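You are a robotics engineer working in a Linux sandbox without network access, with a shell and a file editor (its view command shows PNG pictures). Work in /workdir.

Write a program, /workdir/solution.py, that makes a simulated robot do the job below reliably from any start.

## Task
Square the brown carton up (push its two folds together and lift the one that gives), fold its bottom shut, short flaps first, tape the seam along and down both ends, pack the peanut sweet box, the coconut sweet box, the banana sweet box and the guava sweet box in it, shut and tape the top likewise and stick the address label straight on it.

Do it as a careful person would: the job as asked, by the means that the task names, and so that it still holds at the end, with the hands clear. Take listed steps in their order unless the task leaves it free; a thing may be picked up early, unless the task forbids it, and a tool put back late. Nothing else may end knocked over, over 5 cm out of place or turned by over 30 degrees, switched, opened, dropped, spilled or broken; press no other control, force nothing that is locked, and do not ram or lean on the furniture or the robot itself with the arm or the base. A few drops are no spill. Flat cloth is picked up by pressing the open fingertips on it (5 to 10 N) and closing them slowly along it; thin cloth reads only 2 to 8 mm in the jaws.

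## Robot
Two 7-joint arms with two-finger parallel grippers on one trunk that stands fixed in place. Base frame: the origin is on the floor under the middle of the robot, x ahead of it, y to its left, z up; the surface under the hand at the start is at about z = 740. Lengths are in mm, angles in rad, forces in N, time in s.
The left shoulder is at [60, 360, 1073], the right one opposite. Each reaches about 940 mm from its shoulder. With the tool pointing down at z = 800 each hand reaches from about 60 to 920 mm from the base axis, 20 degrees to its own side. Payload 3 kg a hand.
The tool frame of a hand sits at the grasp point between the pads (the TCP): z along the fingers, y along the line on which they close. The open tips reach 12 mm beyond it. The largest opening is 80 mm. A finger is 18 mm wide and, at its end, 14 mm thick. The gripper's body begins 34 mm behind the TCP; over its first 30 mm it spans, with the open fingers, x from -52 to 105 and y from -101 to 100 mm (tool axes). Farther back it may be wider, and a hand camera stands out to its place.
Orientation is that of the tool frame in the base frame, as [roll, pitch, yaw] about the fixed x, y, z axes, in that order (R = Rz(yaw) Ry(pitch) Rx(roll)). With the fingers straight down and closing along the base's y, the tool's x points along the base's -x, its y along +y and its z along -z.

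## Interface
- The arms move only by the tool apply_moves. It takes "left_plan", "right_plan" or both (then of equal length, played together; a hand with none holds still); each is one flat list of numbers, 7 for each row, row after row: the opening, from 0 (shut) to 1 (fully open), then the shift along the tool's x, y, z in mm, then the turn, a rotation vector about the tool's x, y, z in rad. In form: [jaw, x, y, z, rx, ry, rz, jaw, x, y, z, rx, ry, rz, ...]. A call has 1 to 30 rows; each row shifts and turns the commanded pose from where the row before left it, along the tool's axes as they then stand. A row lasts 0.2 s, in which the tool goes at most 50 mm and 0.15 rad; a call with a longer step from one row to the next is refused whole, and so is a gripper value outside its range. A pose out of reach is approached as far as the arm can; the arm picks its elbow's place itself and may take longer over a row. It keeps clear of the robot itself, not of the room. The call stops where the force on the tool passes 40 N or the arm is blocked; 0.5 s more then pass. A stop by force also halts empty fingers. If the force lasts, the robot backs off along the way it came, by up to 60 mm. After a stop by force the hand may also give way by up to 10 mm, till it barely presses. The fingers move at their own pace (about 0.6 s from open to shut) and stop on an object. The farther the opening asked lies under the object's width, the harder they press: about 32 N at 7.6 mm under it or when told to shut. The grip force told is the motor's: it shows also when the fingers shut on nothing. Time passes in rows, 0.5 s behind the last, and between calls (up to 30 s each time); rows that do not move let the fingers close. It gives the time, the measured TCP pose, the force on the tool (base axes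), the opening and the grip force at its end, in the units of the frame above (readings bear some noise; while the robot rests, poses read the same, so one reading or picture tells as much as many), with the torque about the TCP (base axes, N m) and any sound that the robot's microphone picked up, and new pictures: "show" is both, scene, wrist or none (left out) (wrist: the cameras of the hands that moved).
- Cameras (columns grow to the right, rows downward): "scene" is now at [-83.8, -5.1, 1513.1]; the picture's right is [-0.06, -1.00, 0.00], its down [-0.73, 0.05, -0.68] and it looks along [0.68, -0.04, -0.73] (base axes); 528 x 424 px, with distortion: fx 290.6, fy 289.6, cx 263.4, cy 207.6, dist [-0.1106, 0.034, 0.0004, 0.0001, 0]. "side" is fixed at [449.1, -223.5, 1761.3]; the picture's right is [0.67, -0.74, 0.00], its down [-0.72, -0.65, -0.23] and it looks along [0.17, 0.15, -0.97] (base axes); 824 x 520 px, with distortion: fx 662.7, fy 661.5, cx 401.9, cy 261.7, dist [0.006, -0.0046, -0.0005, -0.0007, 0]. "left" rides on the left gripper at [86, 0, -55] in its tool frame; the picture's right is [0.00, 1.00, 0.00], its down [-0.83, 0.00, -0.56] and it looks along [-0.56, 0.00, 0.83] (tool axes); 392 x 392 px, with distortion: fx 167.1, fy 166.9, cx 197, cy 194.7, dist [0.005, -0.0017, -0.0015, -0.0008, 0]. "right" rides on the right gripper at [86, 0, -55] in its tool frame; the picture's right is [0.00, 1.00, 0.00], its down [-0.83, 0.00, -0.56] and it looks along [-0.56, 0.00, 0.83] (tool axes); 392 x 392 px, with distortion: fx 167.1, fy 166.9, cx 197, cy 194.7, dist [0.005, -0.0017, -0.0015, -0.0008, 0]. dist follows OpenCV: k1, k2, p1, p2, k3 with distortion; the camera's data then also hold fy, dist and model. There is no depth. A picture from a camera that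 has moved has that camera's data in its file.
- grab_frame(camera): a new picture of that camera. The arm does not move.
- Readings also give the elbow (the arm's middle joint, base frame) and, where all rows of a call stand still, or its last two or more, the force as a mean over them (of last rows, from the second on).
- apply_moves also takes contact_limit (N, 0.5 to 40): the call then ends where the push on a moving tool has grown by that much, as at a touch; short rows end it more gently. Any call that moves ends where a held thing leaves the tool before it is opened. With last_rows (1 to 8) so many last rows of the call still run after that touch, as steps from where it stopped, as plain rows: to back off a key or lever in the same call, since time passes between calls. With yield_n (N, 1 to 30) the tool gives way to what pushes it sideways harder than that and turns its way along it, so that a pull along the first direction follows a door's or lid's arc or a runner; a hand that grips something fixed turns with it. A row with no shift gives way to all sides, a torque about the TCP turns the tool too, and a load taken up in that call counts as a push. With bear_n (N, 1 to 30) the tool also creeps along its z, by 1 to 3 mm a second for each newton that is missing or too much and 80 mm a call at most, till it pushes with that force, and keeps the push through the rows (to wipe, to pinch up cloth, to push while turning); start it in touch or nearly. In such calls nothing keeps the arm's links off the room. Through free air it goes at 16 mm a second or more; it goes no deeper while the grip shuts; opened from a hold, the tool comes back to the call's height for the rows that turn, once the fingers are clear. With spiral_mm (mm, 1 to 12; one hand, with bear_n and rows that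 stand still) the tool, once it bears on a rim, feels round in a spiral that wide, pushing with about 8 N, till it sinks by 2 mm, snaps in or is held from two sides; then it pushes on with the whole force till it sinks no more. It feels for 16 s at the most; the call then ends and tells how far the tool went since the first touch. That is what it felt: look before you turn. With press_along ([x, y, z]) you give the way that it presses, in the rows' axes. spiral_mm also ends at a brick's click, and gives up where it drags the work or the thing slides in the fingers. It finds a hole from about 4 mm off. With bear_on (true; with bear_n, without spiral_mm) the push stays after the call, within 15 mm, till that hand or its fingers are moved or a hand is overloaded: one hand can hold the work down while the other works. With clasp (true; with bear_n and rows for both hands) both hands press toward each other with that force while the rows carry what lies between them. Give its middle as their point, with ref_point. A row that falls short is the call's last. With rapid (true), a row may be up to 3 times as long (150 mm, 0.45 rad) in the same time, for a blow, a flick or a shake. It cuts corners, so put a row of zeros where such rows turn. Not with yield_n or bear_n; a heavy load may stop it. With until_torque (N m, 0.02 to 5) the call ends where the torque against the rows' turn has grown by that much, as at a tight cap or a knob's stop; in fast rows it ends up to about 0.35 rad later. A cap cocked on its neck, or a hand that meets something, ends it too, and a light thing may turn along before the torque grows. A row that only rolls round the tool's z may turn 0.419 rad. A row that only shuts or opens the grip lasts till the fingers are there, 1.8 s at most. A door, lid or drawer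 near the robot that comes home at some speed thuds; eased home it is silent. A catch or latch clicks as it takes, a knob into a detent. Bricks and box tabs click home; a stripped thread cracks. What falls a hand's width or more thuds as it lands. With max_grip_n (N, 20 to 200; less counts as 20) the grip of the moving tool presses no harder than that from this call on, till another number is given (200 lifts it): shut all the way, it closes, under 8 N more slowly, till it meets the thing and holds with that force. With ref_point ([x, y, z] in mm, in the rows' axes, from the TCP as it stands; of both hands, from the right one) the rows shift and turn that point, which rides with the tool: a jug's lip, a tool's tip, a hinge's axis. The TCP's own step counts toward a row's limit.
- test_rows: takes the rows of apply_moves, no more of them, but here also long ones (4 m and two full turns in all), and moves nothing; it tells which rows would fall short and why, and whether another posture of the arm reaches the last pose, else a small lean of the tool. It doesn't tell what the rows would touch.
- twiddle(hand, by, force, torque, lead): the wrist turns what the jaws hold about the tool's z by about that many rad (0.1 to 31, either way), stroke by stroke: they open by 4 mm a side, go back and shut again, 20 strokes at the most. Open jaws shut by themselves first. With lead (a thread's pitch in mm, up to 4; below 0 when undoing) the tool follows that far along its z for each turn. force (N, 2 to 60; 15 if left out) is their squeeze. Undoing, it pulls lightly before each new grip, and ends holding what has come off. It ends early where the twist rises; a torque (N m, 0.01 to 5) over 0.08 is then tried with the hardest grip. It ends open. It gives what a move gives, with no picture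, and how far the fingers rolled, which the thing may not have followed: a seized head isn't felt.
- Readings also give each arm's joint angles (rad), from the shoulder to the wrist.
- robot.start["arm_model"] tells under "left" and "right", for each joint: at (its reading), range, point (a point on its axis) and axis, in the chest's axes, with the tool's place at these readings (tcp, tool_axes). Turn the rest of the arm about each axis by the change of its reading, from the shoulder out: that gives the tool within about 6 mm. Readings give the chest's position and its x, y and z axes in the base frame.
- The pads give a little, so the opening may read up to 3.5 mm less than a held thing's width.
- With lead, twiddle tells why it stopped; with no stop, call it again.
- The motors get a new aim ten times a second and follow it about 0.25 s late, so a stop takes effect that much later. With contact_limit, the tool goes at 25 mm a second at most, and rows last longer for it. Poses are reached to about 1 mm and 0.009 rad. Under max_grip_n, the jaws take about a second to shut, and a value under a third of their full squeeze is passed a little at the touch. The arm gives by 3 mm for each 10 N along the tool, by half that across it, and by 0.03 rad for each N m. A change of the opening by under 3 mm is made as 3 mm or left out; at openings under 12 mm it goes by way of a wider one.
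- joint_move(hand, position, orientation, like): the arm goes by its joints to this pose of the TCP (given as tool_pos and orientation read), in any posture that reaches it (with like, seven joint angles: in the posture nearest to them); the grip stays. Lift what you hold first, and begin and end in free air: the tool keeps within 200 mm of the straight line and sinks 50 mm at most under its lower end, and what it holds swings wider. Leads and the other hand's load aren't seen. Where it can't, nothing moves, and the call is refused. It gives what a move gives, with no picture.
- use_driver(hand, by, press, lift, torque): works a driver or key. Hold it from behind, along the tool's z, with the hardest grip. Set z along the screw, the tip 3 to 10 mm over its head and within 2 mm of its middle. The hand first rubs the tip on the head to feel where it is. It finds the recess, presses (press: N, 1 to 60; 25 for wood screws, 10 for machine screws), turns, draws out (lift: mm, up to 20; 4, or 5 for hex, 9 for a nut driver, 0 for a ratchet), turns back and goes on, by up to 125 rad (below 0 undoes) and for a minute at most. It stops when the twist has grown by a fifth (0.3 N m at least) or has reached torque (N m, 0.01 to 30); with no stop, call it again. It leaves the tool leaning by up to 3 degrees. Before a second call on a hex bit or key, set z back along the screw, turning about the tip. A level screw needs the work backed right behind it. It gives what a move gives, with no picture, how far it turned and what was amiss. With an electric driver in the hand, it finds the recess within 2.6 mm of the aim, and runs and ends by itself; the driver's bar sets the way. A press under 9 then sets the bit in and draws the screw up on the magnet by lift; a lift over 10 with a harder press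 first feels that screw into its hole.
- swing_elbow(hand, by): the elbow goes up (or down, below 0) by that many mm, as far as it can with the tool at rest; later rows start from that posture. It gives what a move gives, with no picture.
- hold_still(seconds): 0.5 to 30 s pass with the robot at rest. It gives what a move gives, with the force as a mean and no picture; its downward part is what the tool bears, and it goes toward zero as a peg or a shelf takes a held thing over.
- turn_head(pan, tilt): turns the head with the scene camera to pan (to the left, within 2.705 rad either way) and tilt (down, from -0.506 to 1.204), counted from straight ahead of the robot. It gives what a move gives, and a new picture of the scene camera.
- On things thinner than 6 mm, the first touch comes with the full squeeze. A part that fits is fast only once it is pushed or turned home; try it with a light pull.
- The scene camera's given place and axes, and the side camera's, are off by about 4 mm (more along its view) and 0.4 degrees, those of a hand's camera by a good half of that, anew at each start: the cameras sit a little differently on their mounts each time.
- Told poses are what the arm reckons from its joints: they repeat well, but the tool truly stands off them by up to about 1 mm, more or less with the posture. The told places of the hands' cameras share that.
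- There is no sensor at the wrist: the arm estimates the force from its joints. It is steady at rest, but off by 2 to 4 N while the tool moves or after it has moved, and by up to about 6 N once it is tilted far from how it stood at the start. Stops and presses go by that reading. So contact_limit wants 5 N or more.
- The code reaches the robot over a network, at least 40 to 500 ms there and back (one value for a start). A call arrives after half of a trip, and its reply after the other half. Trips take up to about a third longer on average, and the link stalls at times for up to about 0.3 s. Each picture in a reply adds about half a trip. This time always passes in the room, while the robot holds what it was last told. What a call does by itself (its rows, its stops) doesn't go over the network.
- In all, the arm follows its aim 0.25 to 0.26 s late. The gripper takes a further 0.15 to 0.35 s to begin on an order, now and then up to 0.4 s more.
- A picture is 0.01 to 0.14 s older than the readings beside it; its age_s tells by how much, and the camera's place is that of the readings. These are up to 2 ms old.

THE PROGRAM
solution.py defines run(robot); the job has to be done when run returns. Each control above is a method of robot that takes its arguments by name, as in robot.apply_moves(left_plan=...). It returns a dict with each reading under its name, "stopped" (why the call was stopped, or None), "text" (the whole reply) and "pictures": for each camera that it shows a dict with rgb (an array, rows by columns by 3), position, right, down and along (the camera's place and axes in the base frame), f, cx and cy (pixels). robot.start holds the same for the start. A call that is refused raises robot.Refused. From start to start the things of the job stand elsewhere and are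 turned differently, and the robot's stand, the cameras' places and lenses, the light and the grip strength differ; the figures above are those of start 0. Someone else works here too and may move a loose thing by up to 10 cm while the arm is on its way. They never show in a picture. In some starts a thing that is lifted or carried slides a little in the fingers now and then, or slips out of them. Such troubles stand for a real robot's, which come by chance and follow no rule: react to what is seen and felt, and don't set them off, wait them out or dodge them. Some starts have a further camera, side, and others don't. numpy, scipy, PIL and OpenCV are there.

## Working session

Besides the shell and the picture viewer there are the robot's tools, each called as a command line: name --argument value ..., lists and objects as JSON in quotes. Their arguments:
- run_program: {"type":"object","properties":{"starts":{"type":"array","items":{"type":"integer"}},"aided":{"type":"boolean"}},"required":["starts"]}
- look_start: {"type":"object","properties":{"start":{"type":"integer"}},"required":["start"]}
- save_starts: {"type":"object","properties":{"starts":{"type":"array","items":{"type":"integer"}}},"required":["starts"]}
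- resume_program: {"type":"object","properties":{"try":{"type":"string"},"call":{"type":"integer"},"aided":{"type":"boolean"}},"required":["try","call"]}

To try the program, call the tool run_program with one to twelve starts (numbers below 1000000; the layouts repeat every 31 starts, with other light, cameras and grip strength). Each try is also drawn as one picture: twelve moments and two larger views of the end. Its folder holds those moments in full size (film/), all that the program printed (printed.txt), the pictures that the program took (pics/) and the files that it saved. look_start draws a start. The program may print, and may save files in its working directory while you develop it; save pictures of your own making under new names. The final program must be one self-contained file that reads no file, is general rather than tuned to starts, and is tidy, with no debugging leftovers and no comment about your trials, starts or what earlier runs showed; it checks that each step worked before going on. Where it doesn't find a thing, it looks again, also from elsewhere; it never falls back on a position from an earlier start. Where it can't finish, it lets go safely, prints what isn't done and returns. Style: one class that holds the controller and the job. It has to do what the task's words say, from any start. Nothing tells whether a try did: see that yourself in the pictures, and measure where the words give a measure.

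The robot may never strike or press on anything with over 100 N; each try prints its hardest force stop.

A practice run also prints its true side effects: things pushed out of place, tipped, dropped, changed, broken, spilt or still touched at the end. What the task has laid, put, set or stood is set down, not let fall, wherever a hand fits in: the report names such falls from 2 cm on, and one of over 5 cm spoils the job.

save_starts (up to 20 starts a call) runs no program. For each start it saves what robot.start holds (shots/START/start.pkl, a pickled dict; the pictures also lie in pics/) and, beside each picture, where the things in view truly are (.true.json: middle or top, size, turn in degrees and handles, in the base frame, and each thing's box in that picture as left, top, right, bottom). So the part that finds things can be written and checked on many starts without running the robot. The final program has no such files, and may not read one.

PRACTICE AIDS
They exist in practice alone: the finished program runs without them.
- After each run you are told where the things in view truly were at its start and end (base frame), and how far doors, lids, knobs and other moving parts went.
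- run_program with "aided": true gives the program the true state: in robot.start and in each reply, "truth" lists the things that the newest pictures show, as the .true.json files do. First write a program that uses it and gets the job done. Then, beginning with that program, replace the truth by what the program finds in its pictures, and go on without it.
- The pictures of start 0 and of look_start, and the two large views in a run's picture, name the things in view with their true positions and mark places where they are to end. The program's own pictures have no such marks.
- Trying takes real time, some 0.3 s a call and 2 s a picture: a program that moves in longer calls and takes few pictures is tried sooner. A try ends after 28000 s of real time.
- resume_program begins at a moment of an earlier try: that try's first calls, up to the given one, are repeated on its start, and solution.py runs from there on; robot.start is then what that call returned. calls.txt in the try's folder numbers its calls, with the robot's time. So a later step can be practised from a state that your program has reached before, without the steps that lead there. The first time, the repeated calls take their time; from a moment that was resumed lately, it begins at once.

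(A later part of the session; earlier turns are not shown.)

```bash
cd /workdir; ls runs | tail -8; df -h . | tail -1; cat src/a_head.py src/a_see.py
```

```text
111_start205
111_start206
111_start207
111_start208
111_start209
111_start216
111_start217
113_start202
/dev/vda        252G  4.6G   77G   6% /
"""Square, close, tape, pack and label a carton with two arms.

Lengths are in mm, forces in N and angles in degrees; poses are 4 x 4 matrices in the base frame.
"""
from contextlib import suppress
from functools import partial
from itertools import product
from types import SimpleNamespace

import cv2
import numpy as np
from scipy.ndimage import binary_erosion, binary_fill_holes
from scipy.optimize import minimize
from scipy.spatial.transform import Rotation

HANDS = ('left', 'right')
SIDE = {'left': 1, 'right': -1}
X, Y, UP = np.eye(3)
TABLE = 740.0

# How far an arm gives for each newton, the push that ends a careful approach, and how often a step is tried.
GIVE, TOUCH, TRIES = 0.3, 10, 5

# The carton: half its inner length and width, the board, the flaps and their hinges' distance from its middle.
HALF_LENGTH, HALF_WIDTH, BOARD, FLAP = 105.0, 75.0, 3.5, 76.0
LONG_HINGE, SHORT_HINGE = 51.0, 47.0
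LID = LONG_HINGE + BOARD / 2
FLAT, SHUT = (360, 250, 8), (217, 157, 109)

# Squaring up: the fingertips that lift the fold and press on the tube, and how far the carton slides to the right.
HOOK, THUMB, CARRY = np.array([-9, -40, 12]), np.array([-9, 40, 12]), 127

# The tape gun in its own frame: the roller's middle and radius, and where the handle is taken.
ROLLER, ROLLER_RADIUS, GUN_GRIP = np.array([141.4, -49.6, 0.0]), 12.3, (-40, -17.5, 7)
GUN_HEIGHT, HUB, HANDLE = TABLE + 29, (35.5, 11, 27), ((127, 20, 26), (-87.5, -17, 0))

# The gun may come to rest on an edge, on its tail and its roller or its roll: what then points up in its frame, and that frame's height.
GUN_ON_EDGE = (((0.115, 0.993, 0), TABLE + 45), ((0.37, -0.93, 0), TABLE + 49.5))

PUT_BACK = 'put the tape gun back'

LABEL, FEEDER = (100, 64), (118, 120, 75)
SWEETS = {'peanut': (85, 52, 38), 'coconut': (80, 55, 34), 'banana': (88, 48, 30), 'guava': (75, 50, 36)}
PACKING_PITCH, ASIDE_PITCHES = {'peanut': -28, 'coconut': -28, 'banana': 0, 'guava': 0}, (0, 16, 28)

# The boxes that the gun, the label on its feeder and the carton fill, in their own frames: middle and size.
PARTS = {'gun': {'gun': ((70, -30, 0), (168, 66, 58)), 'roll': ((37, 12, 0), (104, 104, 58)), 'handle': ((-85, -17.5, 0), (136, 24, 36))},
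         'label': {'label': ((0, 0, 0), (*LABEL, 2)), 'feeder': ((33, 0, -FEEDER[2] / 2), FEEDER)},
         'flat': {'flat': ((0, 0, 4), FLAT)},
         'carton': {'carton': ((0, 0, 90), (225, 165, 180)), 'flaps': ((0, 0, 135), (215, 275, 65))}}

# Colours relative to the table's: the hues they lie between and their least strength.
COLOURS = {'card': (-72, -28, 0.24), 'gun': (-20, 14, 0.5), 'handle': (-25, 25, 0.3), 'peanut': (-92, -66, 0.7),
           'coconut': (125, 180, 0.28), 'banana': (-150, -98, 0.33), 'guava': (4, 40, 0.33),
           'cream': (-105, -70, 0.27), 'brown': (-70, -20, 0.55), 'tape': (-75, -15, 0.38)}
BANDS = {'peanut': 'brown', 'coconut': 'white', 'banana': 'cream', 'guava': 'white'}

# How far an arm's housing swings out round its shoulder, and the usual joint angles of the parked arms in rad.
SHOULDER = 135
POSTURE = {'left': [0.0, -0.5, 0.0, 2.6, 0.0, 1.05, 0.0], 'right': [-0.4, -0.45, 0.0, 2.55, 0.0, 1.05, -0.4]}

# The hand's body, block, camera and wrist as boxes in the tool frame.
HAND_PARTS = [((-20, -102, -60), (20, 102, -35)), ((-30, -102, -105), (30, 102, -60)), ((-53, -16, -84), (-30, 16, -46)),
              ((30, -20, -83), (108, 20, -46)), ((-45, -45, -250), (45, 45, -115)), ((-20, -100, -160), (20, -45, -120))]


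class Trouble(Exception):
    """A step did not work."""


def vec(*values):
    return np.array(values, float)


def first(entry):
    return entry[0]


def unit(v):
    return np.asarray(v, float) / np.linalg.norm(v)


def sin(degrees):
    return np.sin(np.radians(degrees))


def cos(degrees):
    return np.cos(np.radians(degrees))


def wrap(degrees, period=360):
    return (degrees + period / 2) % period - period / 2


def heading(v):
    return np.degrees(np.arctan2(v[1], v[0]))


def spin(axis, degrees):
    return cv2.Rodrigues(np.radians(degrees) * np.asarray(axis, float))[0]


def aim(z, x):
    """The orientation with this z axis and its x axis as near to x as can be."""
    z = unit(z)
    x = unit(x - z * (x @ z))
    return np.column_stack([x, np.cross(z, x), z])


def tool(yaw=0.0, pitch=0.0):
    """The fingers pointing down and pitched toward the heading yaw, the camera behind them."""
    return spin(UP, yaw) @ spin(Y, -pitch) @ aim(-UP, -X)


def pose(point, orientation=np.eye(3)):
    frame = np.eye(4)
    frame[:3, :3], frame[:3, 3] = orientation, point
    return frame


def place(frame, points):
    return np.asarray(points, float) @ frame[:3, :3].T + frame[:3, 3]


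def shift(frame, by):
    return pose(frame[:3, 3] + by, frame[:3, :3])


def turn_about(frame, point, axis, degrees):
    rotation = spin(axis, degrees)
    return pose(point + rotation @ (frame[:3, 3] - point), rotation @ frame[:3, :3])


def turn_between(a, b):
    return Rotation.from_matrix(a[:3, :3].T @ b[:3, :3]).as_rotvec()


def offset(a, b):
    """The distance and the angle between two frames."""
    return np.linalg.norm(a[:3, 3] - b[:3, 3]), np.degrees(np.linalg.norm(turn_between(a, b)))


def yaw_of(frame):
    """The heading of a tool's pose once its fingers are swung straight down."""
    swing = Rotation.align_vectors([-UP], [frame[:3, 2]])[0]
    return heading(swing.apply(-frame[:3, 0]))


def wrist_yaw(hand, yaw):
    """A tool's heading, counted within the range through which the hand's wrist turns."""
    return wrap(yaw + 45 * SIDE[hand]) - 45 * SIDE[hand]


def shoulder(hand):
    return vec(60, 360 * SIDE[hand], 1073)


def slack(hand, frame):
    """How much farther the arm could stretch in this pose of its tool."""
    back = shoulder(hand) - place(frame, (0, 0, -210))
    return 715 - np.linalg.norm(back - 88 * unit(back - frame[:3, 2] * (back @ frame[:3, 2])))


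def lattice(low, high, pitch=14):
    """Points spread over the faces of a box."""
    axes = [np.linspace(a, b, int(np.ceil((b - a) / pitch)) + 1) for a, b in zip(low, high)]
    points = np.stack(np.meshgrid(*axes), -1).reshape(-1, 3)
    return points[((points == low) | (points == high)).any(1)]


def footprint(frame, length, width):
    """Points that fill a rectangle on the table."""
    xs, ys = (np.linspace(-half, half, int(half // 14) + 2) for half in (length / 2, width / 2))
    return place(level(*frame[:2, 3], heading(frame[:3, 0]), TABLE + 10), [(x, y, 0) for x in xs for y in ys])


def finger_points(jaw):
    return vec(*[(x, side * (40 * jaw + y), z) for x in (-9, 0, 9) for side in (-1, 1)
                 for z, thickness in ((12, 14), (0, 16), (-12, 19), (-24, 24), (-35, 26)) for y in (0, thickness)])


def box_distance(points, frame, size):
    """How far the nearest of the points lies outside a box; below zero inside it."""
    beyond = np.abs((points - frame[:3, 3]) @ frame[:3, :3]) - np.divide(size, 2)
    return (np.linalg.norm(np.maximum(beyond, 0), axis=-1) + np.minimum(beyond.max(-1), 0)).min()


def parts_of(name, frame):
    """The boxes, as frame and size, that a thing fills at this place."""
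    parts = {name: ((0, 0, 0), SWEETS[name])} if name in SWEETS else PARTS[name]
    return {part: (frame @ pose(middle), size) for part, (middle, size) in parts.items()}


def outline_of(name, pitch=20):
    """Points on the faces of a thing, in its own frame."""
    return np.vstack([place(frame, lattice(-vec(*size) / 2, vec(*size) / 2, pitch)) for frame, size in parts_of(name, np.eye(4)).values()])


def sweep(frames, points):
    return np.vstack([place(frame, points) for frame in frames])


def names_of(name):
    return list(PARTS.get(name, [name]))


def touching(orientation, point, normal, gap=0.0):
    """The tool's pose in which the fingertips just meet, at this point, a face with this outward normal."""
    tips = vec(*[(x, y, 12) for x in (-9, 9) for y in (-13 - gap / 2, 13 + gap / 2)]) @ orientation.T
    depth = tips @ normal
    return pose(point - tips[depth < depth.min() + 1.5].mean(0), orientation)


def on_flap(hinge, inward, angle, radius):
    """A point on the outer face of a flap that is folded inward by angle, and that face's normal."""
    normal = sin(angle) * UP - cos(angle) * inward
    return hinge + radius * (cos(angle) * UP + sin(angle) * inward) + BOARD / 2 * normal, normal


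def look_pose(point, yaw, lean, distance):
    """The tool's pose in which its camera sees point, clear of the fingers, along a line that leans toward yaw."""
    orientation = tool(yaw, lean - 12)
    return pose(point - distance * tool(yaw, lean)[:, 2] - orientation @ vec(86, 0, -55), orientation)


def gun_frame(roller, down, travel):
    """The gun's frame with its roller at this point, pointing along down and taping along travel."""
    y = -aim(down, travel)[:, 0]
    axes = np.column_stack([unit(down), y, np.cross(unit(down), y)])
    return pose(roller - axes @ ROLLER, axes)

def ramp(value, middle, width):
    return np.clip((value - middle) / width + 0.5, 0, 1)


def corners(size, middle=(0, 0, 0)):
    return vec(*[(x, y, z) for x in (-0.5, 0.5) for y in (-0.5, 0.5) for z in (-0.5, 0.5)]) * size + middle


def level(x, y, yaw, z=TABLE):
    return pose((x, y, z), spin(UP, yaw))


def numbers_of(frame):
    """The place and the heading of a level frame."""
    return vec(*frame[:2, 3], heading(frame[:3, 0]))


def project(view, points):
    """The pixels of points and their depths."""
    image = points @ view.matrix[:, :3].T + view.matrix[:, 3]
    return image[..., :2] / np.maximum(image[..., 2:], 15), image[..., 2]


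def from_above(view, image, xs, ys, z):
    """An image of the view redrawn on a level grid, rows along x and columns along y."""
    grid = np.stack(np.broadcast_arrays(xs[:, None], ys[None], z), -1)
    return cv2.remap(np.float32(image * view.seen), np.float32(project(view, grid)[0]), None, cv2.INTER_LINEAR)


def in_sight(view, shape):
    """The share of a shape's corners that the view shows."""
    columns, rows = np.int32(project(view, np.vstack(shape))[0]).T
    inside = (columns >= 0) & (columns < view.seen.shape[1]) & (rows >= 0) & (rows < view.seen.shape[0])
    return view.seen[rows[inside], columns[inside]].sum() / len(rows)


def colour(view, name):
    """How much each pixel shows the named colour, from 0 to 1."""
    if name == 'white':
        return ramp(view.light, 0.42, 0.25) * (1 - ramp(view.strength, 0.4, 0.15))
    if name in ('dark', 'black'):
        return 1 - ramp(view.light, -0.4 if name == 'dark' else -0.6, 0.25)
    if name == 'table':
        return (1 - ramp(view.strength, 0.09, 0.05)) * (1 - ramp(np.abs(view.light), 0.4, 0.15))
    low, high, least = COLOURS[name]
    return ramp(view.hue, low, 6) * (1 - ramp(view.hue, high, 6)) * ramp(view.strength, least, 0.6 * least)


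def evidence(view, names):
    """From 1 where a pixel shows one of the colours to -1 where it shows none; 0 where it is hidden."""
    shown = np.max([colour(view, name) for name in names], 0)
    shown = cv2.morphologyEx(shown, cv2.MORPH_CLOSE, np.ones((3, 3), np.uint8))
    if 'card' in names:
        shown = np.maximum(shown, binary_erosion(binary_fill_holes(shown > 0.5)))
    return (2 * shown - 1) * view.seen


def outline_score(views, images, shapes, margin):
    """A function that sums the views' images inside the outline of a shape (convex sets of points) near these shapes."""
    around = np.vstack([part + margin * way for shape in shapes for part in shape for way in (X, -X, Y, -Y)])
    crops = []
    for view, image in zip(views, images):
        pixels = project(view, around)[0]
        low, high = np.clip([pixels.min(0) - 3, pixels.max(0) + 4], 0, view.seen.shape[::-1]).astype(int)
        if (high - low).min() > 4:
            zoom = int(np.clip(420 // (high - low).max(), 1, 4))
            crop = np.float32(image[low[1]:high[1], low[0]:high[0]])
            crops.append((view, low - 0.5 + 0.5 / zoom, zoom, cv2.resize(crop, None, fx=zoom, fy=zoom)))

    def score(shape):
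        total = 0.0
        for view, origin, zoom, crop in crops:
            mask = np.zeros(crop.shape, np.uint8)
            for part in shape:
                pixels = (project(view, part)[0] - origin) * zoom * 16
                cv2.fillConvexPoly(mask, cv2.convexHull(np.int32(np.round(pixels))), 1, shift=4)
            total += cv2.mean(crop, mask)[0] * cv2.countNonZero(mask) / zoom ** 2
        return total

    return score


def agreement(views, images, shape):
    """The mean of the images over what the views show of a shape."""
    seen = outline_score(views, [view.seen for view in views], [shape], 5)(shape)
    return outline_score(views, images, [shape], 5)(shape) / max(seen, 30)


def fit(views, names, shape, starts, steps, margin=35):
    """The numbers with which shape best matches the colours, searched from the best starts, and the match, up to 1."""
    starts, steps, images = np.array(starts, float), np.array(steps, float), [evidence(view, names) for view in views]
    score = outline_score(views, images, [shape(*start) for start in starts], margin)

    def improve(numbers, scale):
        simplex = np.vstack([numbers / steps, numbers / steps + scale * np.eye(len(steps))])
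        options = {'initial_simplex': simplex, 'xatol': 0.03 * scale, 'fatol': np.inf, 'maxfev': 70 * len(steps)}
        found = minimize(lambda scaled: -score(shape(*scaled * steps)), simplex[0], method='Nelder-Mead', options=options)
        return found.x * steps, -found.fun

    starts = sorted(starts, key=lambda start: -score(shape(*start)))[:3]
    best = max((improve(start, 1) for start in starts), key=lambda found: found[1])[0]
    best = improve(improve(best, -0.6)[0], 0.3)[0]
    return best, agreement(views, images, shape(*best))


def box_shape(size, z):
    return lambda x, y, yaw: [place(level(x, y, yaw, z), corners(size))]


def gun_shape(x, y, yaw):
    """The red parts of the lying tape gun: its handle and the hub of its roll."""
    hub = HUB + vec(*[(35 * cos(angle), 35 * sin(angle), -1) for angle in range(0, 360, 20)])
    return [place(level(x, y, yaw, GUN_HEIGHT), part) for part in (corners(*HANDLE), hub)]


def on_edge(rest, x, y, yaw):
    """The frame of the gun in one of its ways to rest on an edge."""
    return level(x, y, yaw, rest[1]) @ pose((0, 0, 0), aim(rest[0], X).T)


def gun_body(frame):
    """The gun's handle, its roll, and its roller with the tape that runs to it."""
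    rim = vec(*[(cos(angle), sin(angle), side) for angle in range(0, 360, 20) for side in (-1, 1)])
    roll = (*HUB[:2], 1) + rim * (52, 52, 25)
    return [place(frame, part) for part in (corners(*HANDLE), roll, np.vstack([ROLLER + rim * (12, 12, 24), roll[4:6]]))]


def tube_shape(x, y, yaw, angle):
    """The carton lying open on a long wall, its short walls at angle to the table."""
    lean = HALF_WIDTH * cos(angle)
    section = [(side * (HALF_LENGTH + BOARD) + top * lean, BOARD + (top + 1) * HALF_WIDTH * sin(angle) + top * BOARD)
               for side in (-1, 1) for top in (-1, 1)]
    return [place(level(x, y, yaw), [(along, end * (LONG_HINGE + FLAP), z) for along, z in section for end in (-1, 1)])]


def carton_shape(height):
    """The standing carton with its middle at this height and its upper flaps folded inward by their angles."""
    outer = vec(HALF_LENGTH + BOARD, HALF_WIDTH + BOARD, 0)
    body = corners(2 * outer + (height - TABLE + LONG_HINGE) * UP, (TABLE - height + LONG_HINGE) / 2 * UP)

    def shape(x, y, yaw, left=0, right=0, near=0, far=0):
        parts = [body]
        for outward, angle, hinge in ((Y, left, LONG_HINGE), (-Y, right, LONG_HINGE), (-X, near, SHORT_HINGE), (X, far, SHORT_HINGE)):
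            root = outward * (outer - BOARD / 2) + hinge * UP
            edge = np.cross(UP, outward) * (outer - BOARD - 1)
            angle = min(angle, 90)
            tip, normal = FLAP * (cos(angle) * UP - sin(angle) * outward), sin(angle) * UP + cos(angle) * outward
            parts.append(root + tip / 2 + corners((1, 2, BOARD)) @ vec(tip, edge, normal))
        frame = level(x, y, yaw, height)
        return [place(frame, part) for part in parts]

    return shape
```

```bash
cd /workdir; ls runs/113_start202; wc -l runs/113_start202/calls.txt runs/111_start202/calls.txt; head -c 3000 runs/113_start202/out.txt; echo; grep -n -i "force" runs/113_start202/calls.txt | head -30
```

```text
calls.txt
ck.pkl
film
film.png
log.txt
moves.txt
out.txt
pics
printed.txt
solution.py
  896 runs/113_start202/calls.txt
  923 runs/111_start202/calls.txt
 1819 total
STEP lay_label call 743 t 1097
  #746 see label True 0.82 [ 824.  -103.3] 27.6 
TROUBLE 752 drag:911<drag_carton:926 stopped in row 13 (right hand): the force on the tool passed its limit at 72 N 
    left [ 430.3  339.5 1059.7] [0.026, -0.536, 0.028, 2.628, 0.014, 1.052, 0.044]
    right [ 568.3 -185.4  931.1] [-0.066, 0.18, 0.4, 2.25, -0.101, 0.731, 0.4]
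  #774 fit_carton:820<fit_carton:1818 card [ 605.3 -206.3   -3.1   10.2  191.3  101.6  118. ] 0.92
  #777 see label True 0.83 [ 823.8 -103. ] 27.6 
TROUBLE 783 drag:911<drag_carton:926 stopped in row 14 (right hand): the force on the tool passed its limit at 86 N 
    left [ 430.1  340.8 1060.6] [0.019, -0.541, 0.03, 2.632, 0.023, 1.049, 0.033]
    right [ 605.9 -207.7  931.3] [0.105, 0.244, 0.171, 2.14, -0.063, 0.768, 0.318]
  #805 fit_carton:820<fit_carton:1818 card [ 604.1 -210.6   -2.4    6.8    5.3  225.1   56.2] 0.92
  #808 see label True 0.82 [ 824.1 -103.2] 27.7 
TROUBLE 814 drag:911<drag_carton:926 stopped in row 14 (right hand): the force on the tool passed its limit at 81 N 
    left [ 430.3  340.7 1060.5] [0.023, -0.541, 0.028, 2.632, 0.017, 1.047, 0.04]
    right [ 604.4 -209.9  931.1] [0.309, 0.234, -0.04, 2.152, 0.01, 0.756, 0.265]
  #837 fit_carton:820<fit_carton:1818 card [ 604.8 -209.9   -2.5  107.6  114.   121.1  103. ] 0.91
  #840 see label True 0.83 [ 824. -103.] 27.6 
TROUBLE 846 drag:911<drag_carton:926 stopped in row 14 (right hand): the force on the tool passed its limit at 84 N 
    left [ 430.5  340.3 1060.6] [0.021, -0.541, 0.031, 2.632, 0.016, 1.045, 0.04]
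    right [ 605.7 -208.9  931.1] [0.122, 0.244, 0.15, 2.138, -0.047, 0.771, 0.304]
  #868 fit_carton:820<fit_carton:1818 card [ 603.3 -205.3   -1.6   95.3  100.8   91.    57.6] 0.91
  #871 see label True 0.84 [ 823.9 -102.9] 27.6 
TROUBLE 877 drag:911<drag_carton:926 stopped in row 14 (right hand): the force on the tool passed its limit at 88 N 
    left [ 430.   340.  1059.7] [0.024, -0.538, 0.028, 2.628, 0.017, 1.052, 0.04]
    right [ 603.5 -205.   931. ] [0.321, 0.236, -0.044, 2.15, 0.016, 0.757, 0.269]
[lay_label #752 drag:911 stopped in row 13 (right hand): the force on the tool passed its limit at 7] [lay_label #783 drag:911 stopped in row 14 (right hand): the force on the tool passed its limit at 8] [lay_label #814 drag:911 stopped in row 14 (right hand): the force on the tool passed its limit at 8] [lay_label #846 drag:911 stopped in row 14 (right hand): the force on the tool passed its limit at 8] [lay_label #877 drag:911 stopped in row 14 (right hand): the force on the tool passed its limit at 8] FAILED lay_label
```

View /workdir/runs/113_start202/film.png

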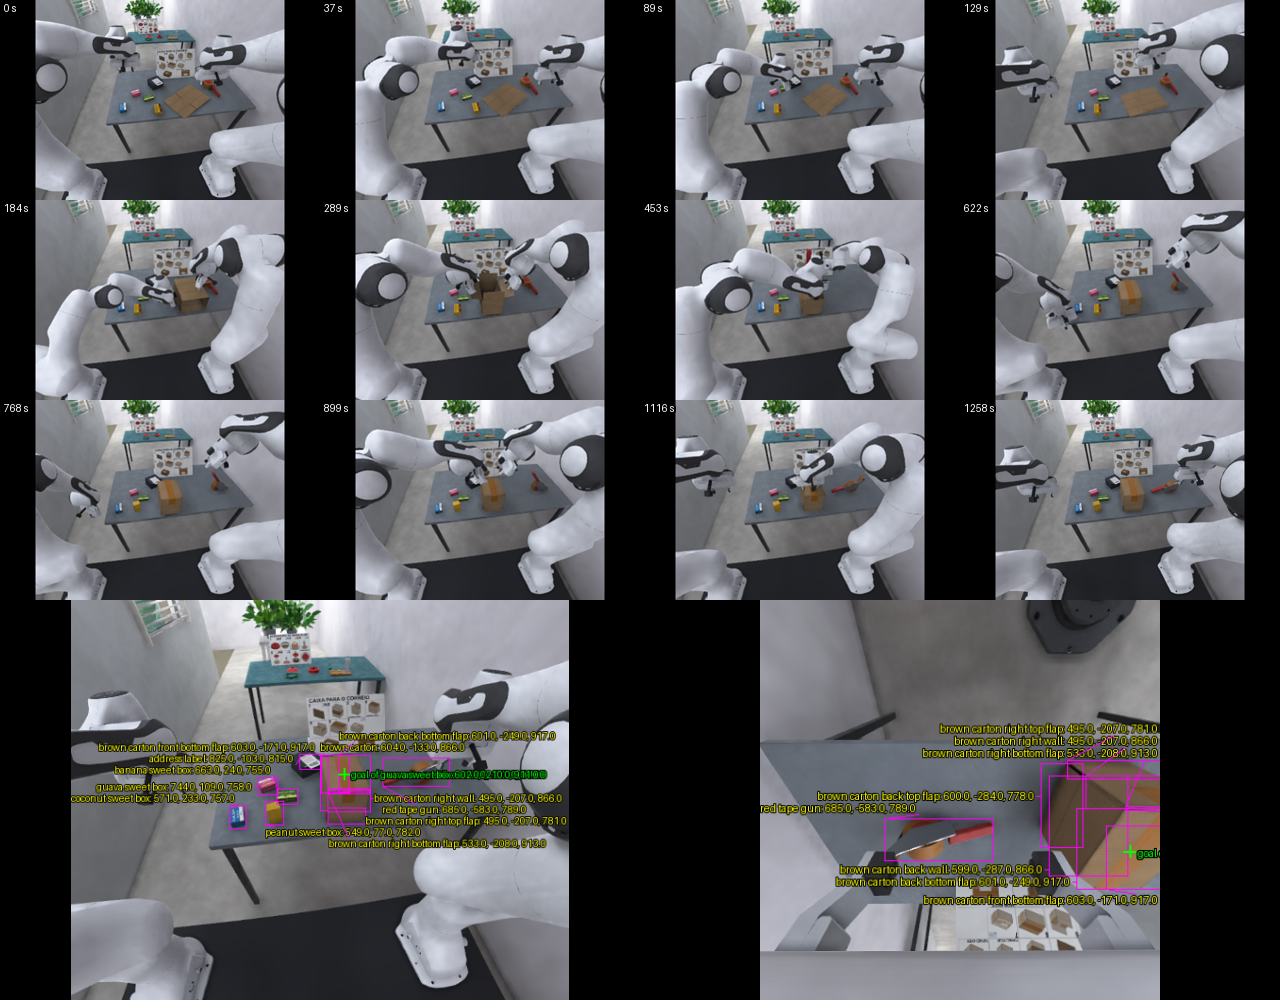

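```bash
cd /workdir; cat src/c_motion.py src/d_look.py
```

```text
class CartonPacker:
    """The controller and the job."""

    def __init__(self, robot):
        self.robot = robot
        self.reading, self.heard = {}, []
        self.take(robot.start)
        self.target = {hand: self.measured(hand) for hand in HANDS}
        self.jaw = {hand: 1.0 for hand in HANDS}
        self.hand_points = np.vstack([lattice(*part) for part in HAND_PARTS])
        self.put_down = {}  # for a hand that holds something, the function that sets it down safely

        self.greys, self.mounts = {}, {hand: [] for hand in HANDS}
        self.edge = self.left_edge = self.back = 500.0
        self.places, self.things = {}, {}  # the frames of what has been found, and the boxes to keep clear of
        self.spot = self.flat_spot = self.tube_spot = self.reserved = self.needed = None

        self.centre, self.along = None, X
        self.flaps = None  # the angles of the upper flaps while the carton stands: left, right, near, far
        self.quarters = [0, 1]
        self.loose = list(SWEETS)
        self.gun_home = self.in_gun = None
        self.bite = 0

    # ---------------------------------------------------------------- moving

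    def take(self, reply):
        self.reading.update(reply)
        if reply.get('heard'):
            self.heard += [sound.strip() for sound in str(reply['heard']).split(',')]
        return reply

    def measured(self, hand):
        turn = Rotation.from_euler('xyz', self.reading[hand + '_orientation'])
        return pose(self.reading[hand + '_tool_pos'], turn.as_matrix())

    def force(self, hand):
        return np.array(self.reading[hand + '_contact_force'])

    def gap(self, hand):
        return self.reading[hand + '_finger_gap']

    def clearance(self, frame, jaw, spare=(), things=None):
        """The least distance from a hand in this pose to the things on the table, and the nearest thing."""
        body = place(frame, self.hand_points)
        points = np.vstack([body, place(frame, finger_points(jaw))])
        distances = [(box_distance(points, *box), name) for name, box in (things or self.things).items() if name not in spare]
        return min(distances + [(body[:, 2].min() - TABLE, 'table')])

    def interpolate(self, ways, step, turn, low_step=10):
        """Cuts ways of poses or (pose, opening) pairs, played together, into rows of (pose, opening).

        The rows are short wherever a hand is low enough to meet something.
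        """
        now = {hand: (self.target[hand], self.jaw[hand]) for hand in ways}
        rows = {hand: [] for hand in ways}
        for index in range(max(map(len, ways.values()))):
            legs = {}
            for hand, way in ways.items():
                entry = way[min(index, len(way) - 1)]
                goal, jaw = entry if isinstance(entry, tuple) else (entry, now[hand][1])
                start = now[hand][0]
                goal = start if goal is None else goal
                legs[hand] = (start, goal[:3, 3] - start[:3, 3], turn_between(start, goal), jaw)
                now[hand] = (goal, jaw)
            length = max(np.linalg.norm(leg[1]) for leg in legs.values())
            angle = max(np.degrees(np.linalg.norm(leg[2])) for leg in legs.values())
            part, height = 0.0, min(leg[0][2, 3] for leg in legs.values())
            while part < 1 - 1e-9:
                short = min(step, np.interp(height - TABLE, [95, 140], [low_step, step]))
                part += (1 - part) / np.ceil((1 - part) * max(length / short, angle / turn, 1) - 1e-6)
                for hand, (start, travel, rotation, jaw) in legs.items():
                    turned = start[:3, :3] @ cv2.Rodrigues(rotation * part)[0]
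                    rows[hand].append((pose(start[:3, 3] + travel * part, turned), jaw))
                height = min(sequence[-1][0][2, 3] for sequence in rows.values())
        return rows

    def plans(self, rows):
        plans = {}
        for hand, sequence in rows.items():
            before, numbers = self.target[hand], []
            for frame, jaw in sequence:
                travel = before[:3, :3].T @ (frame[:3, 3] - before[:3, 3])
                numbers += [jaw, *travel, *turn_between(before, frame)]
                before = frame
            plans[hand + '_plan'] = [float(number) for number in numbers]
        return plans

    @staticmethod
    def ways(left, right):
        given = {'left': left, 'right': right}
        return {hand: way if isinstance(way, list) else [way] for hand, way in given.items() if way is not None}

    def falls_short(self, plans):
        text = self.robot.test_rows(**plans)['text']
        return text if 'fall short' in text else None

    def reachable(self, left=None, right=None):
        rows = self.interpolate(self.ways(left, right), 2000, 100, 2000)
        return not self.falls_short(self.plans({hand: every[::-((len(every) + 29) // 30)][::-1] for hand, every in rows.items()}))

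    def move(self, left=None, right=None, step=45.0, turn=8.0, spare=(), **options):
        """Takes the hands along their ways. Only the things named in spare may be touched."""
        rows = self.interpolate(self.ways(left, right), step, turn)
        for hand, sequence in rows.items():
            least = min(1, self.clearance(self.target[hand], self.jaw[hand], spare)[0] - 1)
            distance, name = min(self.clearance(*row, spare) for row in sequence)
            if distance < least:
                raise Trouble(f'the {hand} hand would meet the {name}')
        for index in range(0, len(next(iter(rows.values()))), 30):
            batch = {hand: sequence[index:index + 30] for hand, sequence in rows.items()}
            plans = self.plans(batch)
            short = self.falls_short(plans)
            if short:
                raise Trouble('out of reach: ' + short)
            stopped = self.take(self.robot.apply_moves(**plans, **options))['stopped']
            for hand, sequence in batch.items():
                self.target[hand], self.jaw[hand] = sequence[-1]
            if stopped:
                self.target.update({hand: self.measured(hand) for hand in batch})
                if 'left the tool' in stopped:
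                    self.put_down.clear()
                raise Trouble(stopped)

    def way_to(self, hand, goal, jaw=None, height=1020.0):
        """A way up, across and down to goal on which the wrist stays within its range."""
        start = self.target[hand]
        ends = [shift(frame, max(0, height - frame[2, 3]) * UP) for frame in (start, goal)]
        ends = [shift(end, max(0, 15 - slack(hand, end)) * unit((shoulder(hand) - end[:3, 3]) * (1, 1, 0))) for end in ends]
        yaws = [wrist_yaw(hand, yaw_of(frame)) for frame in (start, goal)]
        parts = np.linspace(0, 1, int(abs(yaws[1] - yaws[0]) // 100) + 2)[1:-1]
        between = [pose((1 - p) * ends[0][:3, 3] + p * ends[1][:3, 3], tool(np.interp(p, [0, 1], yaws))) for p in parts]
        return [ends[0], *between, (ends[1], self.jaw[hand] if jaw is None else jaw), goal]

    def nudge(self, hand, by, **options):
        self.move(**{hand: shift(self.target[hand], by)}, **options)

    def bear(self, left=None, right=None, **options):
        """Takes hands that bear on something along their ways, and carries on after a jolt that has passed."""
        ways = self.ways(left, right)
        for _ in range(3):
            try:
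                return self.move(**ways, **options)
            except Trouble as trouble:
                if 'force on the tool' not in str(trouble) or max(np.linalg.norm(self.force(hand)) for hand in ways) > 25:
                    raise
                done = np.sum([[sum(offset(frame, self.target[hand])) for frame in way] for hand, way in ways.items()], 0).argmin()
                ways = {hand: way[done:] for hand, way in ways.items()}
        return self.move(**ways, **options)

    def grip(self, hand, jaw, **options):
        self.move(**{hand: [(None, jaw)] * 3}, **options)
        return self.gap(hand)

    def press(self, hand, force, reach, spare=()):
        """Lowers a hand in small steps, by reach at most, until it pushes with about force; gives its height at the touch."""
        rest, lowest = self.force(hand)[2], self.target[hand][2, 3] - reach
        load = 0
        while load < force - 2:
            if self.target[hand][2, 3] < lowest:
                raise Trouble(f'the {hand} hand finds nothing to press on')
            self.bear(**{hand: shift(self.target[hand], -np.clip(GIVE * (force - load), 1, 3) * UP)}, step=2, spare=spare)
            load = self.force(hand)[2] - rest
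        return self.target[hand][2, 3] + GIVE * load

    def wait(self, seconds):
        self.take(self.robot.hold_still(seconds=seconds))

    def picture(self, camera):
        return self.take(self.robot.grab_frame(camera=camera))['pictures'][camera]

    def park(self, *hands):
        """Raises the hands, takes them to their own sides and sets the arms in their usual posture; a wound-up arm goes by its joints."""
        goals = {hand: pose((430, 430 * SIDE[hand] - 90, 1060), tool()) for hand in hands}
        ways = {hand: self.way_to(hand, goal) for hand, goal in goals.items()}
        if self.reachable(**ways):
            self.move(**ways)
        for hand, goal in goals.items():
            if np.abs(vec(*self.reading[hand + '_joint angles']) - POSTURE[hand]).max() > 0.35:
                self.take(self.robot.joint_move(hand=hand, position=goal[:3, 3].tolist(), orientation=[np.pi, 0.0, np.pi], like=POSTURE[hand]))
                self.target[hand] = goal

    def retreat(self):
        """Sets down what is held, frees the hands and takes them out of the way, the empty ones first."""
        for hand in sorted(HANDS, key=lambda hand: hand in self.put_down):
            actions = [partial(self.grip, hand, min(1, self.gap(hand) / 80 + 0.2), spare=self.things),
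                       lambda: self.nudge(hand, -40 * self.target[hand][:3, 2], step=15, spare=self.things),
                       lambda: self.nudge(hand, max(0, 1000 - self.target[hand][2, 3]) * UP, step=25, spare=self.things)]
            for action in [self.put_down.pop(hand), *actions] if hand in self.put_down else actions:
                with suppress(Trouble, self.robot.Refused):
                    action()
        for hand in HANDS:
            with suppress(Trouble, self.robot.Refused):
                self.park(hand)

    # ---------------------------------------------------------------- seeing

    def view(self, camera):
        """A new picture, freed of distortion, with its colours taken relative to the table's."""
        picture = self.picture(camera)
        lens = vec((picture['f'], 0, picture['cx'] - 0.5), (0, picture['fy'], picture['cy'] - 0.5), (0, 0, 1))
        axes, position = vec(picture['right'], picture['down'], picture['along']), vec(*picture['position'])
        if camera in HANDS:
            position += self.measured(camera)[:3, :3] @ self.mount(camera)
        view = SimpleNamespace(matrix=lens @ np.column_stack([axes, -axes @ position]), position=position, focal=picture['f'])
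        image = cv2.undistort(np.float32(picture['rgb']) + 4, lens, vec(*picture.get('dist', [0] * 5)))
        view.seen = cv2.erode(np.uint8(image.min(2) > 3.9), np.ones((3, 3), np.uint8))
        self.hide_arms(view)
        logs = np.log(np.maximum(image, 4))
        logs = logs - self.table_colour(camera, view, logs)
        red, blue = logs[..., 0] - logs[..., 1], logs[..., 2] - logs[..., 1]
        view.hue, view.strength = np.degrees(np.arctan2(blue, red)), np.hypot(red, blue)
        view.light = logs.max(2)
        return view

    def calibrate(self, hand, view):
        """Learns from the black pads of the open fingers how the hand's camera sits on its mount."""
        frame, view = self.measured(hand), SimpleNamespace(**vars(view))
        pads = [corners((17, 8.5, 19), (1.5, side * (self.gap(hand) / 2 + 3.8), -0.7)) for side in (-1, 1)]
        view.seen = np.ones_like(view.seen)
        view.seen[int(project(view, place(frame, (9, 0, -9)))[0][1]):] = 0
        error, match = fit([view], ['black'], lambda *by: [place(frame, pad - by) for pad in pads], [(0, 0, 0)], (2, 2, 2), 15)
        if match > 0.2 and np.abs(error).max() < 11:
            self.mounts[hand].append(self.mount(hand) + error)

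    def mount(self, hand):
        return np.median(self.mounts[hand] or [(0, 0, 0)], 0)

    def hide_arms(self, view):
        for hand in HANDS:
            frame, elbow = self.measured(hand), vec(*self.reading[hand + '_elbow'])
            body = place(frame, self.hand_points)
            arm = np.vstack([np.linspace(place(frame, (0, 0, -230)), elbow, 14), np.linspace(elbow, shoulder(hand), 8)])
            groups = ((body[np.linalg.norm(body - view.position, axis=1) > 50], 9), (arm, 80),
                      (place(frame, finger_points(self.gap(hand) / 80)), 7))
            for points, radius in groups:
                for pixel, depth in zip(*project(view, points)):
                    if depth > 2 * radius:
                        cv2.circle(view.seen, np.int32(pixel).tolist(), int(view.focal * radius / depth + 1), 0, -1)

    def blank(self, views, names):
        """Leaves out of the views what the named things cover."""
        for view, name in product(views, names & set(self.things)):
            frame, size = self.things[name]
            pixels, depths = project(view, place(frame, corners(size)))
            if depths.min() > 100:
                cv2.fillConvexPoly(view.seen, cv2.convexHull(np.int32(pixels)), 0)

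    def table_colour(self, camera, view, logs):
        """The logarithm of the table's colour in this picture."""
        xs, ys = np.arange(self.edge + 20, self.edge + 450, 8), np.arange(-700, 300, 8.0)
        samples = np.stack([from_above(view, image, xs, ys, TABLE).ravel() for image in (*logs.transpose(2, 0, 1), 1)], 1)
        samples = samples[samples[:, 3] > 0.999, :3]
        coolest = samples[np.argsort(samples[:, 0] - samples[:, 2])[:len(samples) * 2 // 5]]
        table = self.greys[camera] if camera in self.greys else np.median(coolest, 0)
        for reach in (0.2, 0.12, 0.08):
            tint = samples - table
            near = np.ptp(tint, axis=1) < reach
            if near.sum() > 100:
                table = np.median(samples[near], 0)
        self.greys[camera] = table
        return np.float32(table)

    def find_surroundings(self, view):
        """Finds the table's front and left edges and the foot of the poster."""
        def step(profile):
            return np.argmax(np.convolve(profile, [1] * 10 + [-1] * 10, 'valid')) + 10

        table = colour(view, 'table')
        xs, ys = np.arange(160, 680, 4.0), np.arange(-300, 300, 8.0)
        self.edge = xs[step(from_above(view, table, xs, ys, TABLE - 25).mean(1))]
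        xs, ys = self.edge + np.arange(40, 400, 8.0), np.arange(720, 200, -4.0)
        self.left_edge = ys[step(from_above(view, table, xs, ys, TABLE).mean(0))]
        xs, ys = self.edge + np.arange(400, 640, 4.0), np.arange(-500, -120, 8.0)
        pale = np.percentile(from_above(view, np.maximum(view.light, 0) * (view.strength < 0.2), xs, ys, TABLE), 80, axis=1)
        self.back = xs[np.argmax(pale > pale.max() / 2)]
        self.things['poster'] = (pose((self.back - 20, -220, TABLE), spin(Y, 24)) @ pose((40, 0, 150)), (80, 800, 310))

    def brightest(self, views, name, z, size, near):
        """The place on the table, or within 140 mm of the point near, with the most of a thing's colour."""
        xs, ys = np.arange(self.edge, self.back + {'label': -70, 'gun': 120}.get(name, 0), 5.0), np.arange(-850, 560, 5.0)

        def share(view, shade):
            return cv2.GaussianBlur(from_above(view, colour(view, shade), xs, ys, z), None, size / 15, borderType=cv2.BORDER_CONSTANT)

        if name == 'label':
            heat = np.max([np.minimum(share(view, 'white'), share(view, 'dark')) for view in views], 0)
        else:
            heat = np.max([share(view, name) for view in views], 0)
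        if near is not None:
            heat *= np.hypot(xs[:, None] - near[0], ys - near[1]) < 140
        row, column = np.unravel_index(heat.argmax(), heat.shape)
        return vec(xs[row], ys[column])

    @staticmethod
    def looks(name):
        """A lying thing's colours, its shape as a function of its place and heading, and the height of its frame."""
        if name in SWEETS:
            z = TABLE + SWEETS[name][2] / 2
            return [name, BANDS[name]], box_shape(SWEETS[name], z), z
        return {'label': (['white'], box_shape((*LABEL, 0), TABLE + FEEDER[2]), TABLE + FEEDER[2]),
                'gun': (['gun'], gun_shape, GUN_HEIGHT), 'flat': (['card'], box_shape(FLAT, TABLE + 5), TABLE)}[name]

    def recognise(self, name, views, near=None):
        """Looks for a thing that lies on the table; notes its place and tells whether it was there."""
        colours, shape, z = self.looks(name)
        shade, rise, size, yaws = {'label': (name, 0, 100, (-30, 0, 30)), 'gun': (name, 15, 120, range(0, 360, 15)),
                                   'flat': ('card', 0, 300, range(0, 180, 15))}.get(name, (name, 10, 70, range(0, 180, 30)))
        astray = name == 'gun' and 'carton' in self.things
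        if astray:
            self.blank(views, {'carton', *SWEETS})
        spot = self.brightest(views, shade, z + rise, size, near)
        middles = [(35, 12, 0), (-45, -15, 0), (-85, -17, 0)] if name == 'gun' else [(0, 0, 0)]
        starts = [(*(spot + size / 9 * vec(*aside) - (spin(UP, yaw) @ middle)[:2]), yaw)
                  for yaw in yaws for middle in middles for aside in product((0, -1, 1), repeat=2)]
        if name in self.places:
            starts.append(numbers_of(self.places[name]))
        (x, y, yaw), match = fit(views, colours, shape, starts, (8, 8, 8))
        frame = level(x, y, wrap(yaw, 180) if name == 'label' else yaw, z)
        match *= max(in_sight(view, shape(x, y, yaw)) for view in views) > 0.7
        if astray and match < 0.75:
            match, frame = max((match, frame), *[self.fit_on_edge(views, rest, starts) for rest in GUN_ON_EDGE], key=first)
        if match < 0.45 or (name == 'label' and x > self.back - 50):
            return False
        if name == 'flat':
            frame = max((frame, level(x, y, yaw + 180)), key=lambda turned: self.slot_depth(views, turned))
        self.note_place(name, frame)
        return True

    def fit_on_edge(self, views, rest, starts):
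        """How well the gun, resting on an edge, matches the views, and its frame."""
        found, match = fit(views, ['gun', 'tape'], lambda *numbers: gun_body(on_edge(rest, *numbers)), starts, (8, 8, 8))
        frame = on_edge(rest, *found)
        return match * min(1, 0.2 + max(in_sight(view, gun_body(frame)) for view in views)), frame

    def note_place(self, name, frame):
        self.places[name] = frame
        self.things.update(parts_of(name, frame))

    def forget(self, name):
        """Takes a thing that is being worked on off the list of those to keep clear of."""
        for part in names_of(name):
            self.things.pop(part, None)

    @staticmethod
    def slot_depth(views, flat):
        """How dark the flat carton is where the slots beside its upper short panel should be."""
        slots = vec(*[[(x, side * y, 11) for side in (-1, 1) for y in range(60, 120, 4)] for x in range(-40, -19, 2)])
        pixels = [np.float32(project(view, place(flat, slots))[0]) for view in views]
        return -sum(cv2.remap(view.light, at, None, cv2.INTER_LINEAR).mean(1).min() for view, at in zip(views, pixels))

    def look_at(self, hand, point, distance=340):
        """A view of point from above."""
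        yaw = np.clip(heading(point - shoulder(hand)), -45, 45)
        poses = [look_pose(point, yaw, lean, distance) for lean in (12, 20, 28, 36, 44)]
        goal = max(poses, key=lambda frame: min(slack(hand, frame), 25))
        self.move(**{hand: self.way_to(hand, shift(goal, max(0, 1020 - goal[2, 3]) * UP), 1.0)})
        view = self.view(hand)
        self.calibrate(hand, view)
        return view

    def overviews(self):
        """Yields views of the whole table: first from the head, then from the hands."""
        self.move(**{hand: self.way_to(hand, pose((380, 560 * SIDE[hand], 1100), tool())) for hand in HANDS})
        for pan, tilt in ((-0.15, 0.8), (0.2, 0.9), (-0.5, 0.9)):
            self.take(self.robot.turn_head(pan=pan, tilt=tilt))
            yield self.view('scene')
        for hand, y in (('left', 300), ('left', 0), ('right', -550), ('right', -250)):
            for ahead in (100, 300):
                view = self.look_at(hand, vec(self.edge + ahead, y, TABLE), 420)
                self.park(hand)
                yield view

    def search(self, names):
        missing = list(names)
        for view in self.overviews():
            missing = [name for name in missing if not self.recognise(name, [view])]
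            if not missing:
                return
        raise Trouble('not found: ' + ', '.join(missing))

    def find(self, name):
        """Looks closely at a thing on the table, and at the boxes around it, and gives its frame."""
        hand = 'right' if name in ('flat', 'gun') else 'left'
        for _ in range(4):
            before = self.places[name][:3, 3]
            view = self.look_at(hand, before, 400 if name == 'flat' else 340)
            for other in self.loose:
                if other != name and in_sight(view, [place(self.places[other], corners(SWEETS[other]))]) == 1:
                    self.recognise(other, [view], self.places[other][:3, 3])
            if not self.recognise(name, [view], before):
                self.search([name])
            elif np.linalg.norm(self.places[name][:3, 3] - before) < 60:
                return self.places[name]
        raise Trouble(f'the {name} cannot be seen clearly')

    def confirm(self, name, *hands, play=10):
        """Makes sure, with the hands that hover over a thing and have it in plain sight, that it still lies where it was last seen."""
        (colours, shape, _), frame = self.looks(name), self.places[name]
        views = [view for view in map(self.view, hands) if self.room(np.linspace(view.position, frame[:3, 3], 30), names_of(name)) > 10]
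        before = numbers_of(frame)
        still = agreement(views, [evidence(view, colours) for view in views], shape(*before))
        now, match = fit(views, colours, shape, [before], (5, 5, 3))
        if still < -0.2 or (np.abs(now - before).max() > play and still < match - 0.15):
            raise Trouble(f'the {name} has been moved')

    def survey(self):
        """Finds everything, first from afar and then from close by, and plans where to work."""
        self.find_surroundings(next(self.overviews()))
        self.find_surroundings(self.view('scene'))
        self.search(['flat', 'gun', 'label', *SWEETS])
        self.gun_home = self.find('gun')
        self.find('flat')
        self.park('right')
        for name in (*SWEETS, 'label'):
            self.find(name)
        self.choose_spots()

    def carton_views(self, hands):
        """Views of the carton from its sides, with the other things blanked out."""
        middle = vec(*self.centre[:2], 840)
        for hand in hands:
            if abs(self.reading[hand + '_joint angles'][2]) > 0.25:
                self.park(hand)
        self.move(**{hand: self.way_to(hand, look_pose(middle, -70 * SIDE[hand], 46, 430), height=1050) for hand in hands})
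        views = [self.view(hand) for hand in hands]
        self.blank(views, {'roll', 'gun', 'peanut'})
        return views

    def fit_carton(self, hands, *guesses):
        """Fits each guess (shape, heading, angles) around the carton's last place; gives the best one's number, heading and angles."""
        for _ in range(3):
            views, (x, y) = self.carton_views(hands), self.centre[:2]
            fits = [fit(views, ['card'], shape, [(x + a, y + b, yaw, *angles) for a, b in product((0, -70, 70), repeat=2)],
                        (6, 6, 3, *[10] * len(angles))) for shape, yaw, angles in guesses]
            best = int(np.argmax([match for _, match in fits]))
            found, match = fits[best]
            self.centre = vec(*found[:2], self.centre[2])
            if match > 0.6 and np.hypot(*(found[:2] - (x, y))) < 60:
                return best, found[2], found[3:]
        raise Trouble('the carton does not stand as it should')

    def find_carton(self, *hands):
        """Finds the standing carton and gives the angles of its upper flaps."""
        _, yaw, angles = self.fit_carton(hands or HANDS, (carton_shape(self.centre[2]), heading(self.along), self.flaps))
        self.along = spin(UP, yaw) @ X
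        return np.minimum(angles, 90)

    def carton_parts(self):
        return parts_of('carton', level(*self.centre[:2], heading(self.along)))

    def check_carton(self, flaps):
        """Makes sure that the carton has kept its place and that its upper flaps stand at about these angles."""
        before, self.flaps = self.centre, flaps
        angles = self.find_carton()
        if np.linalg.norm(self.centre - before) > 25:
            raise Trouble('the carton has slid away')
        if (np.abs(angles - flaps) > 60).any():
            raise Trouble('the flaps do not stand as they should')
```

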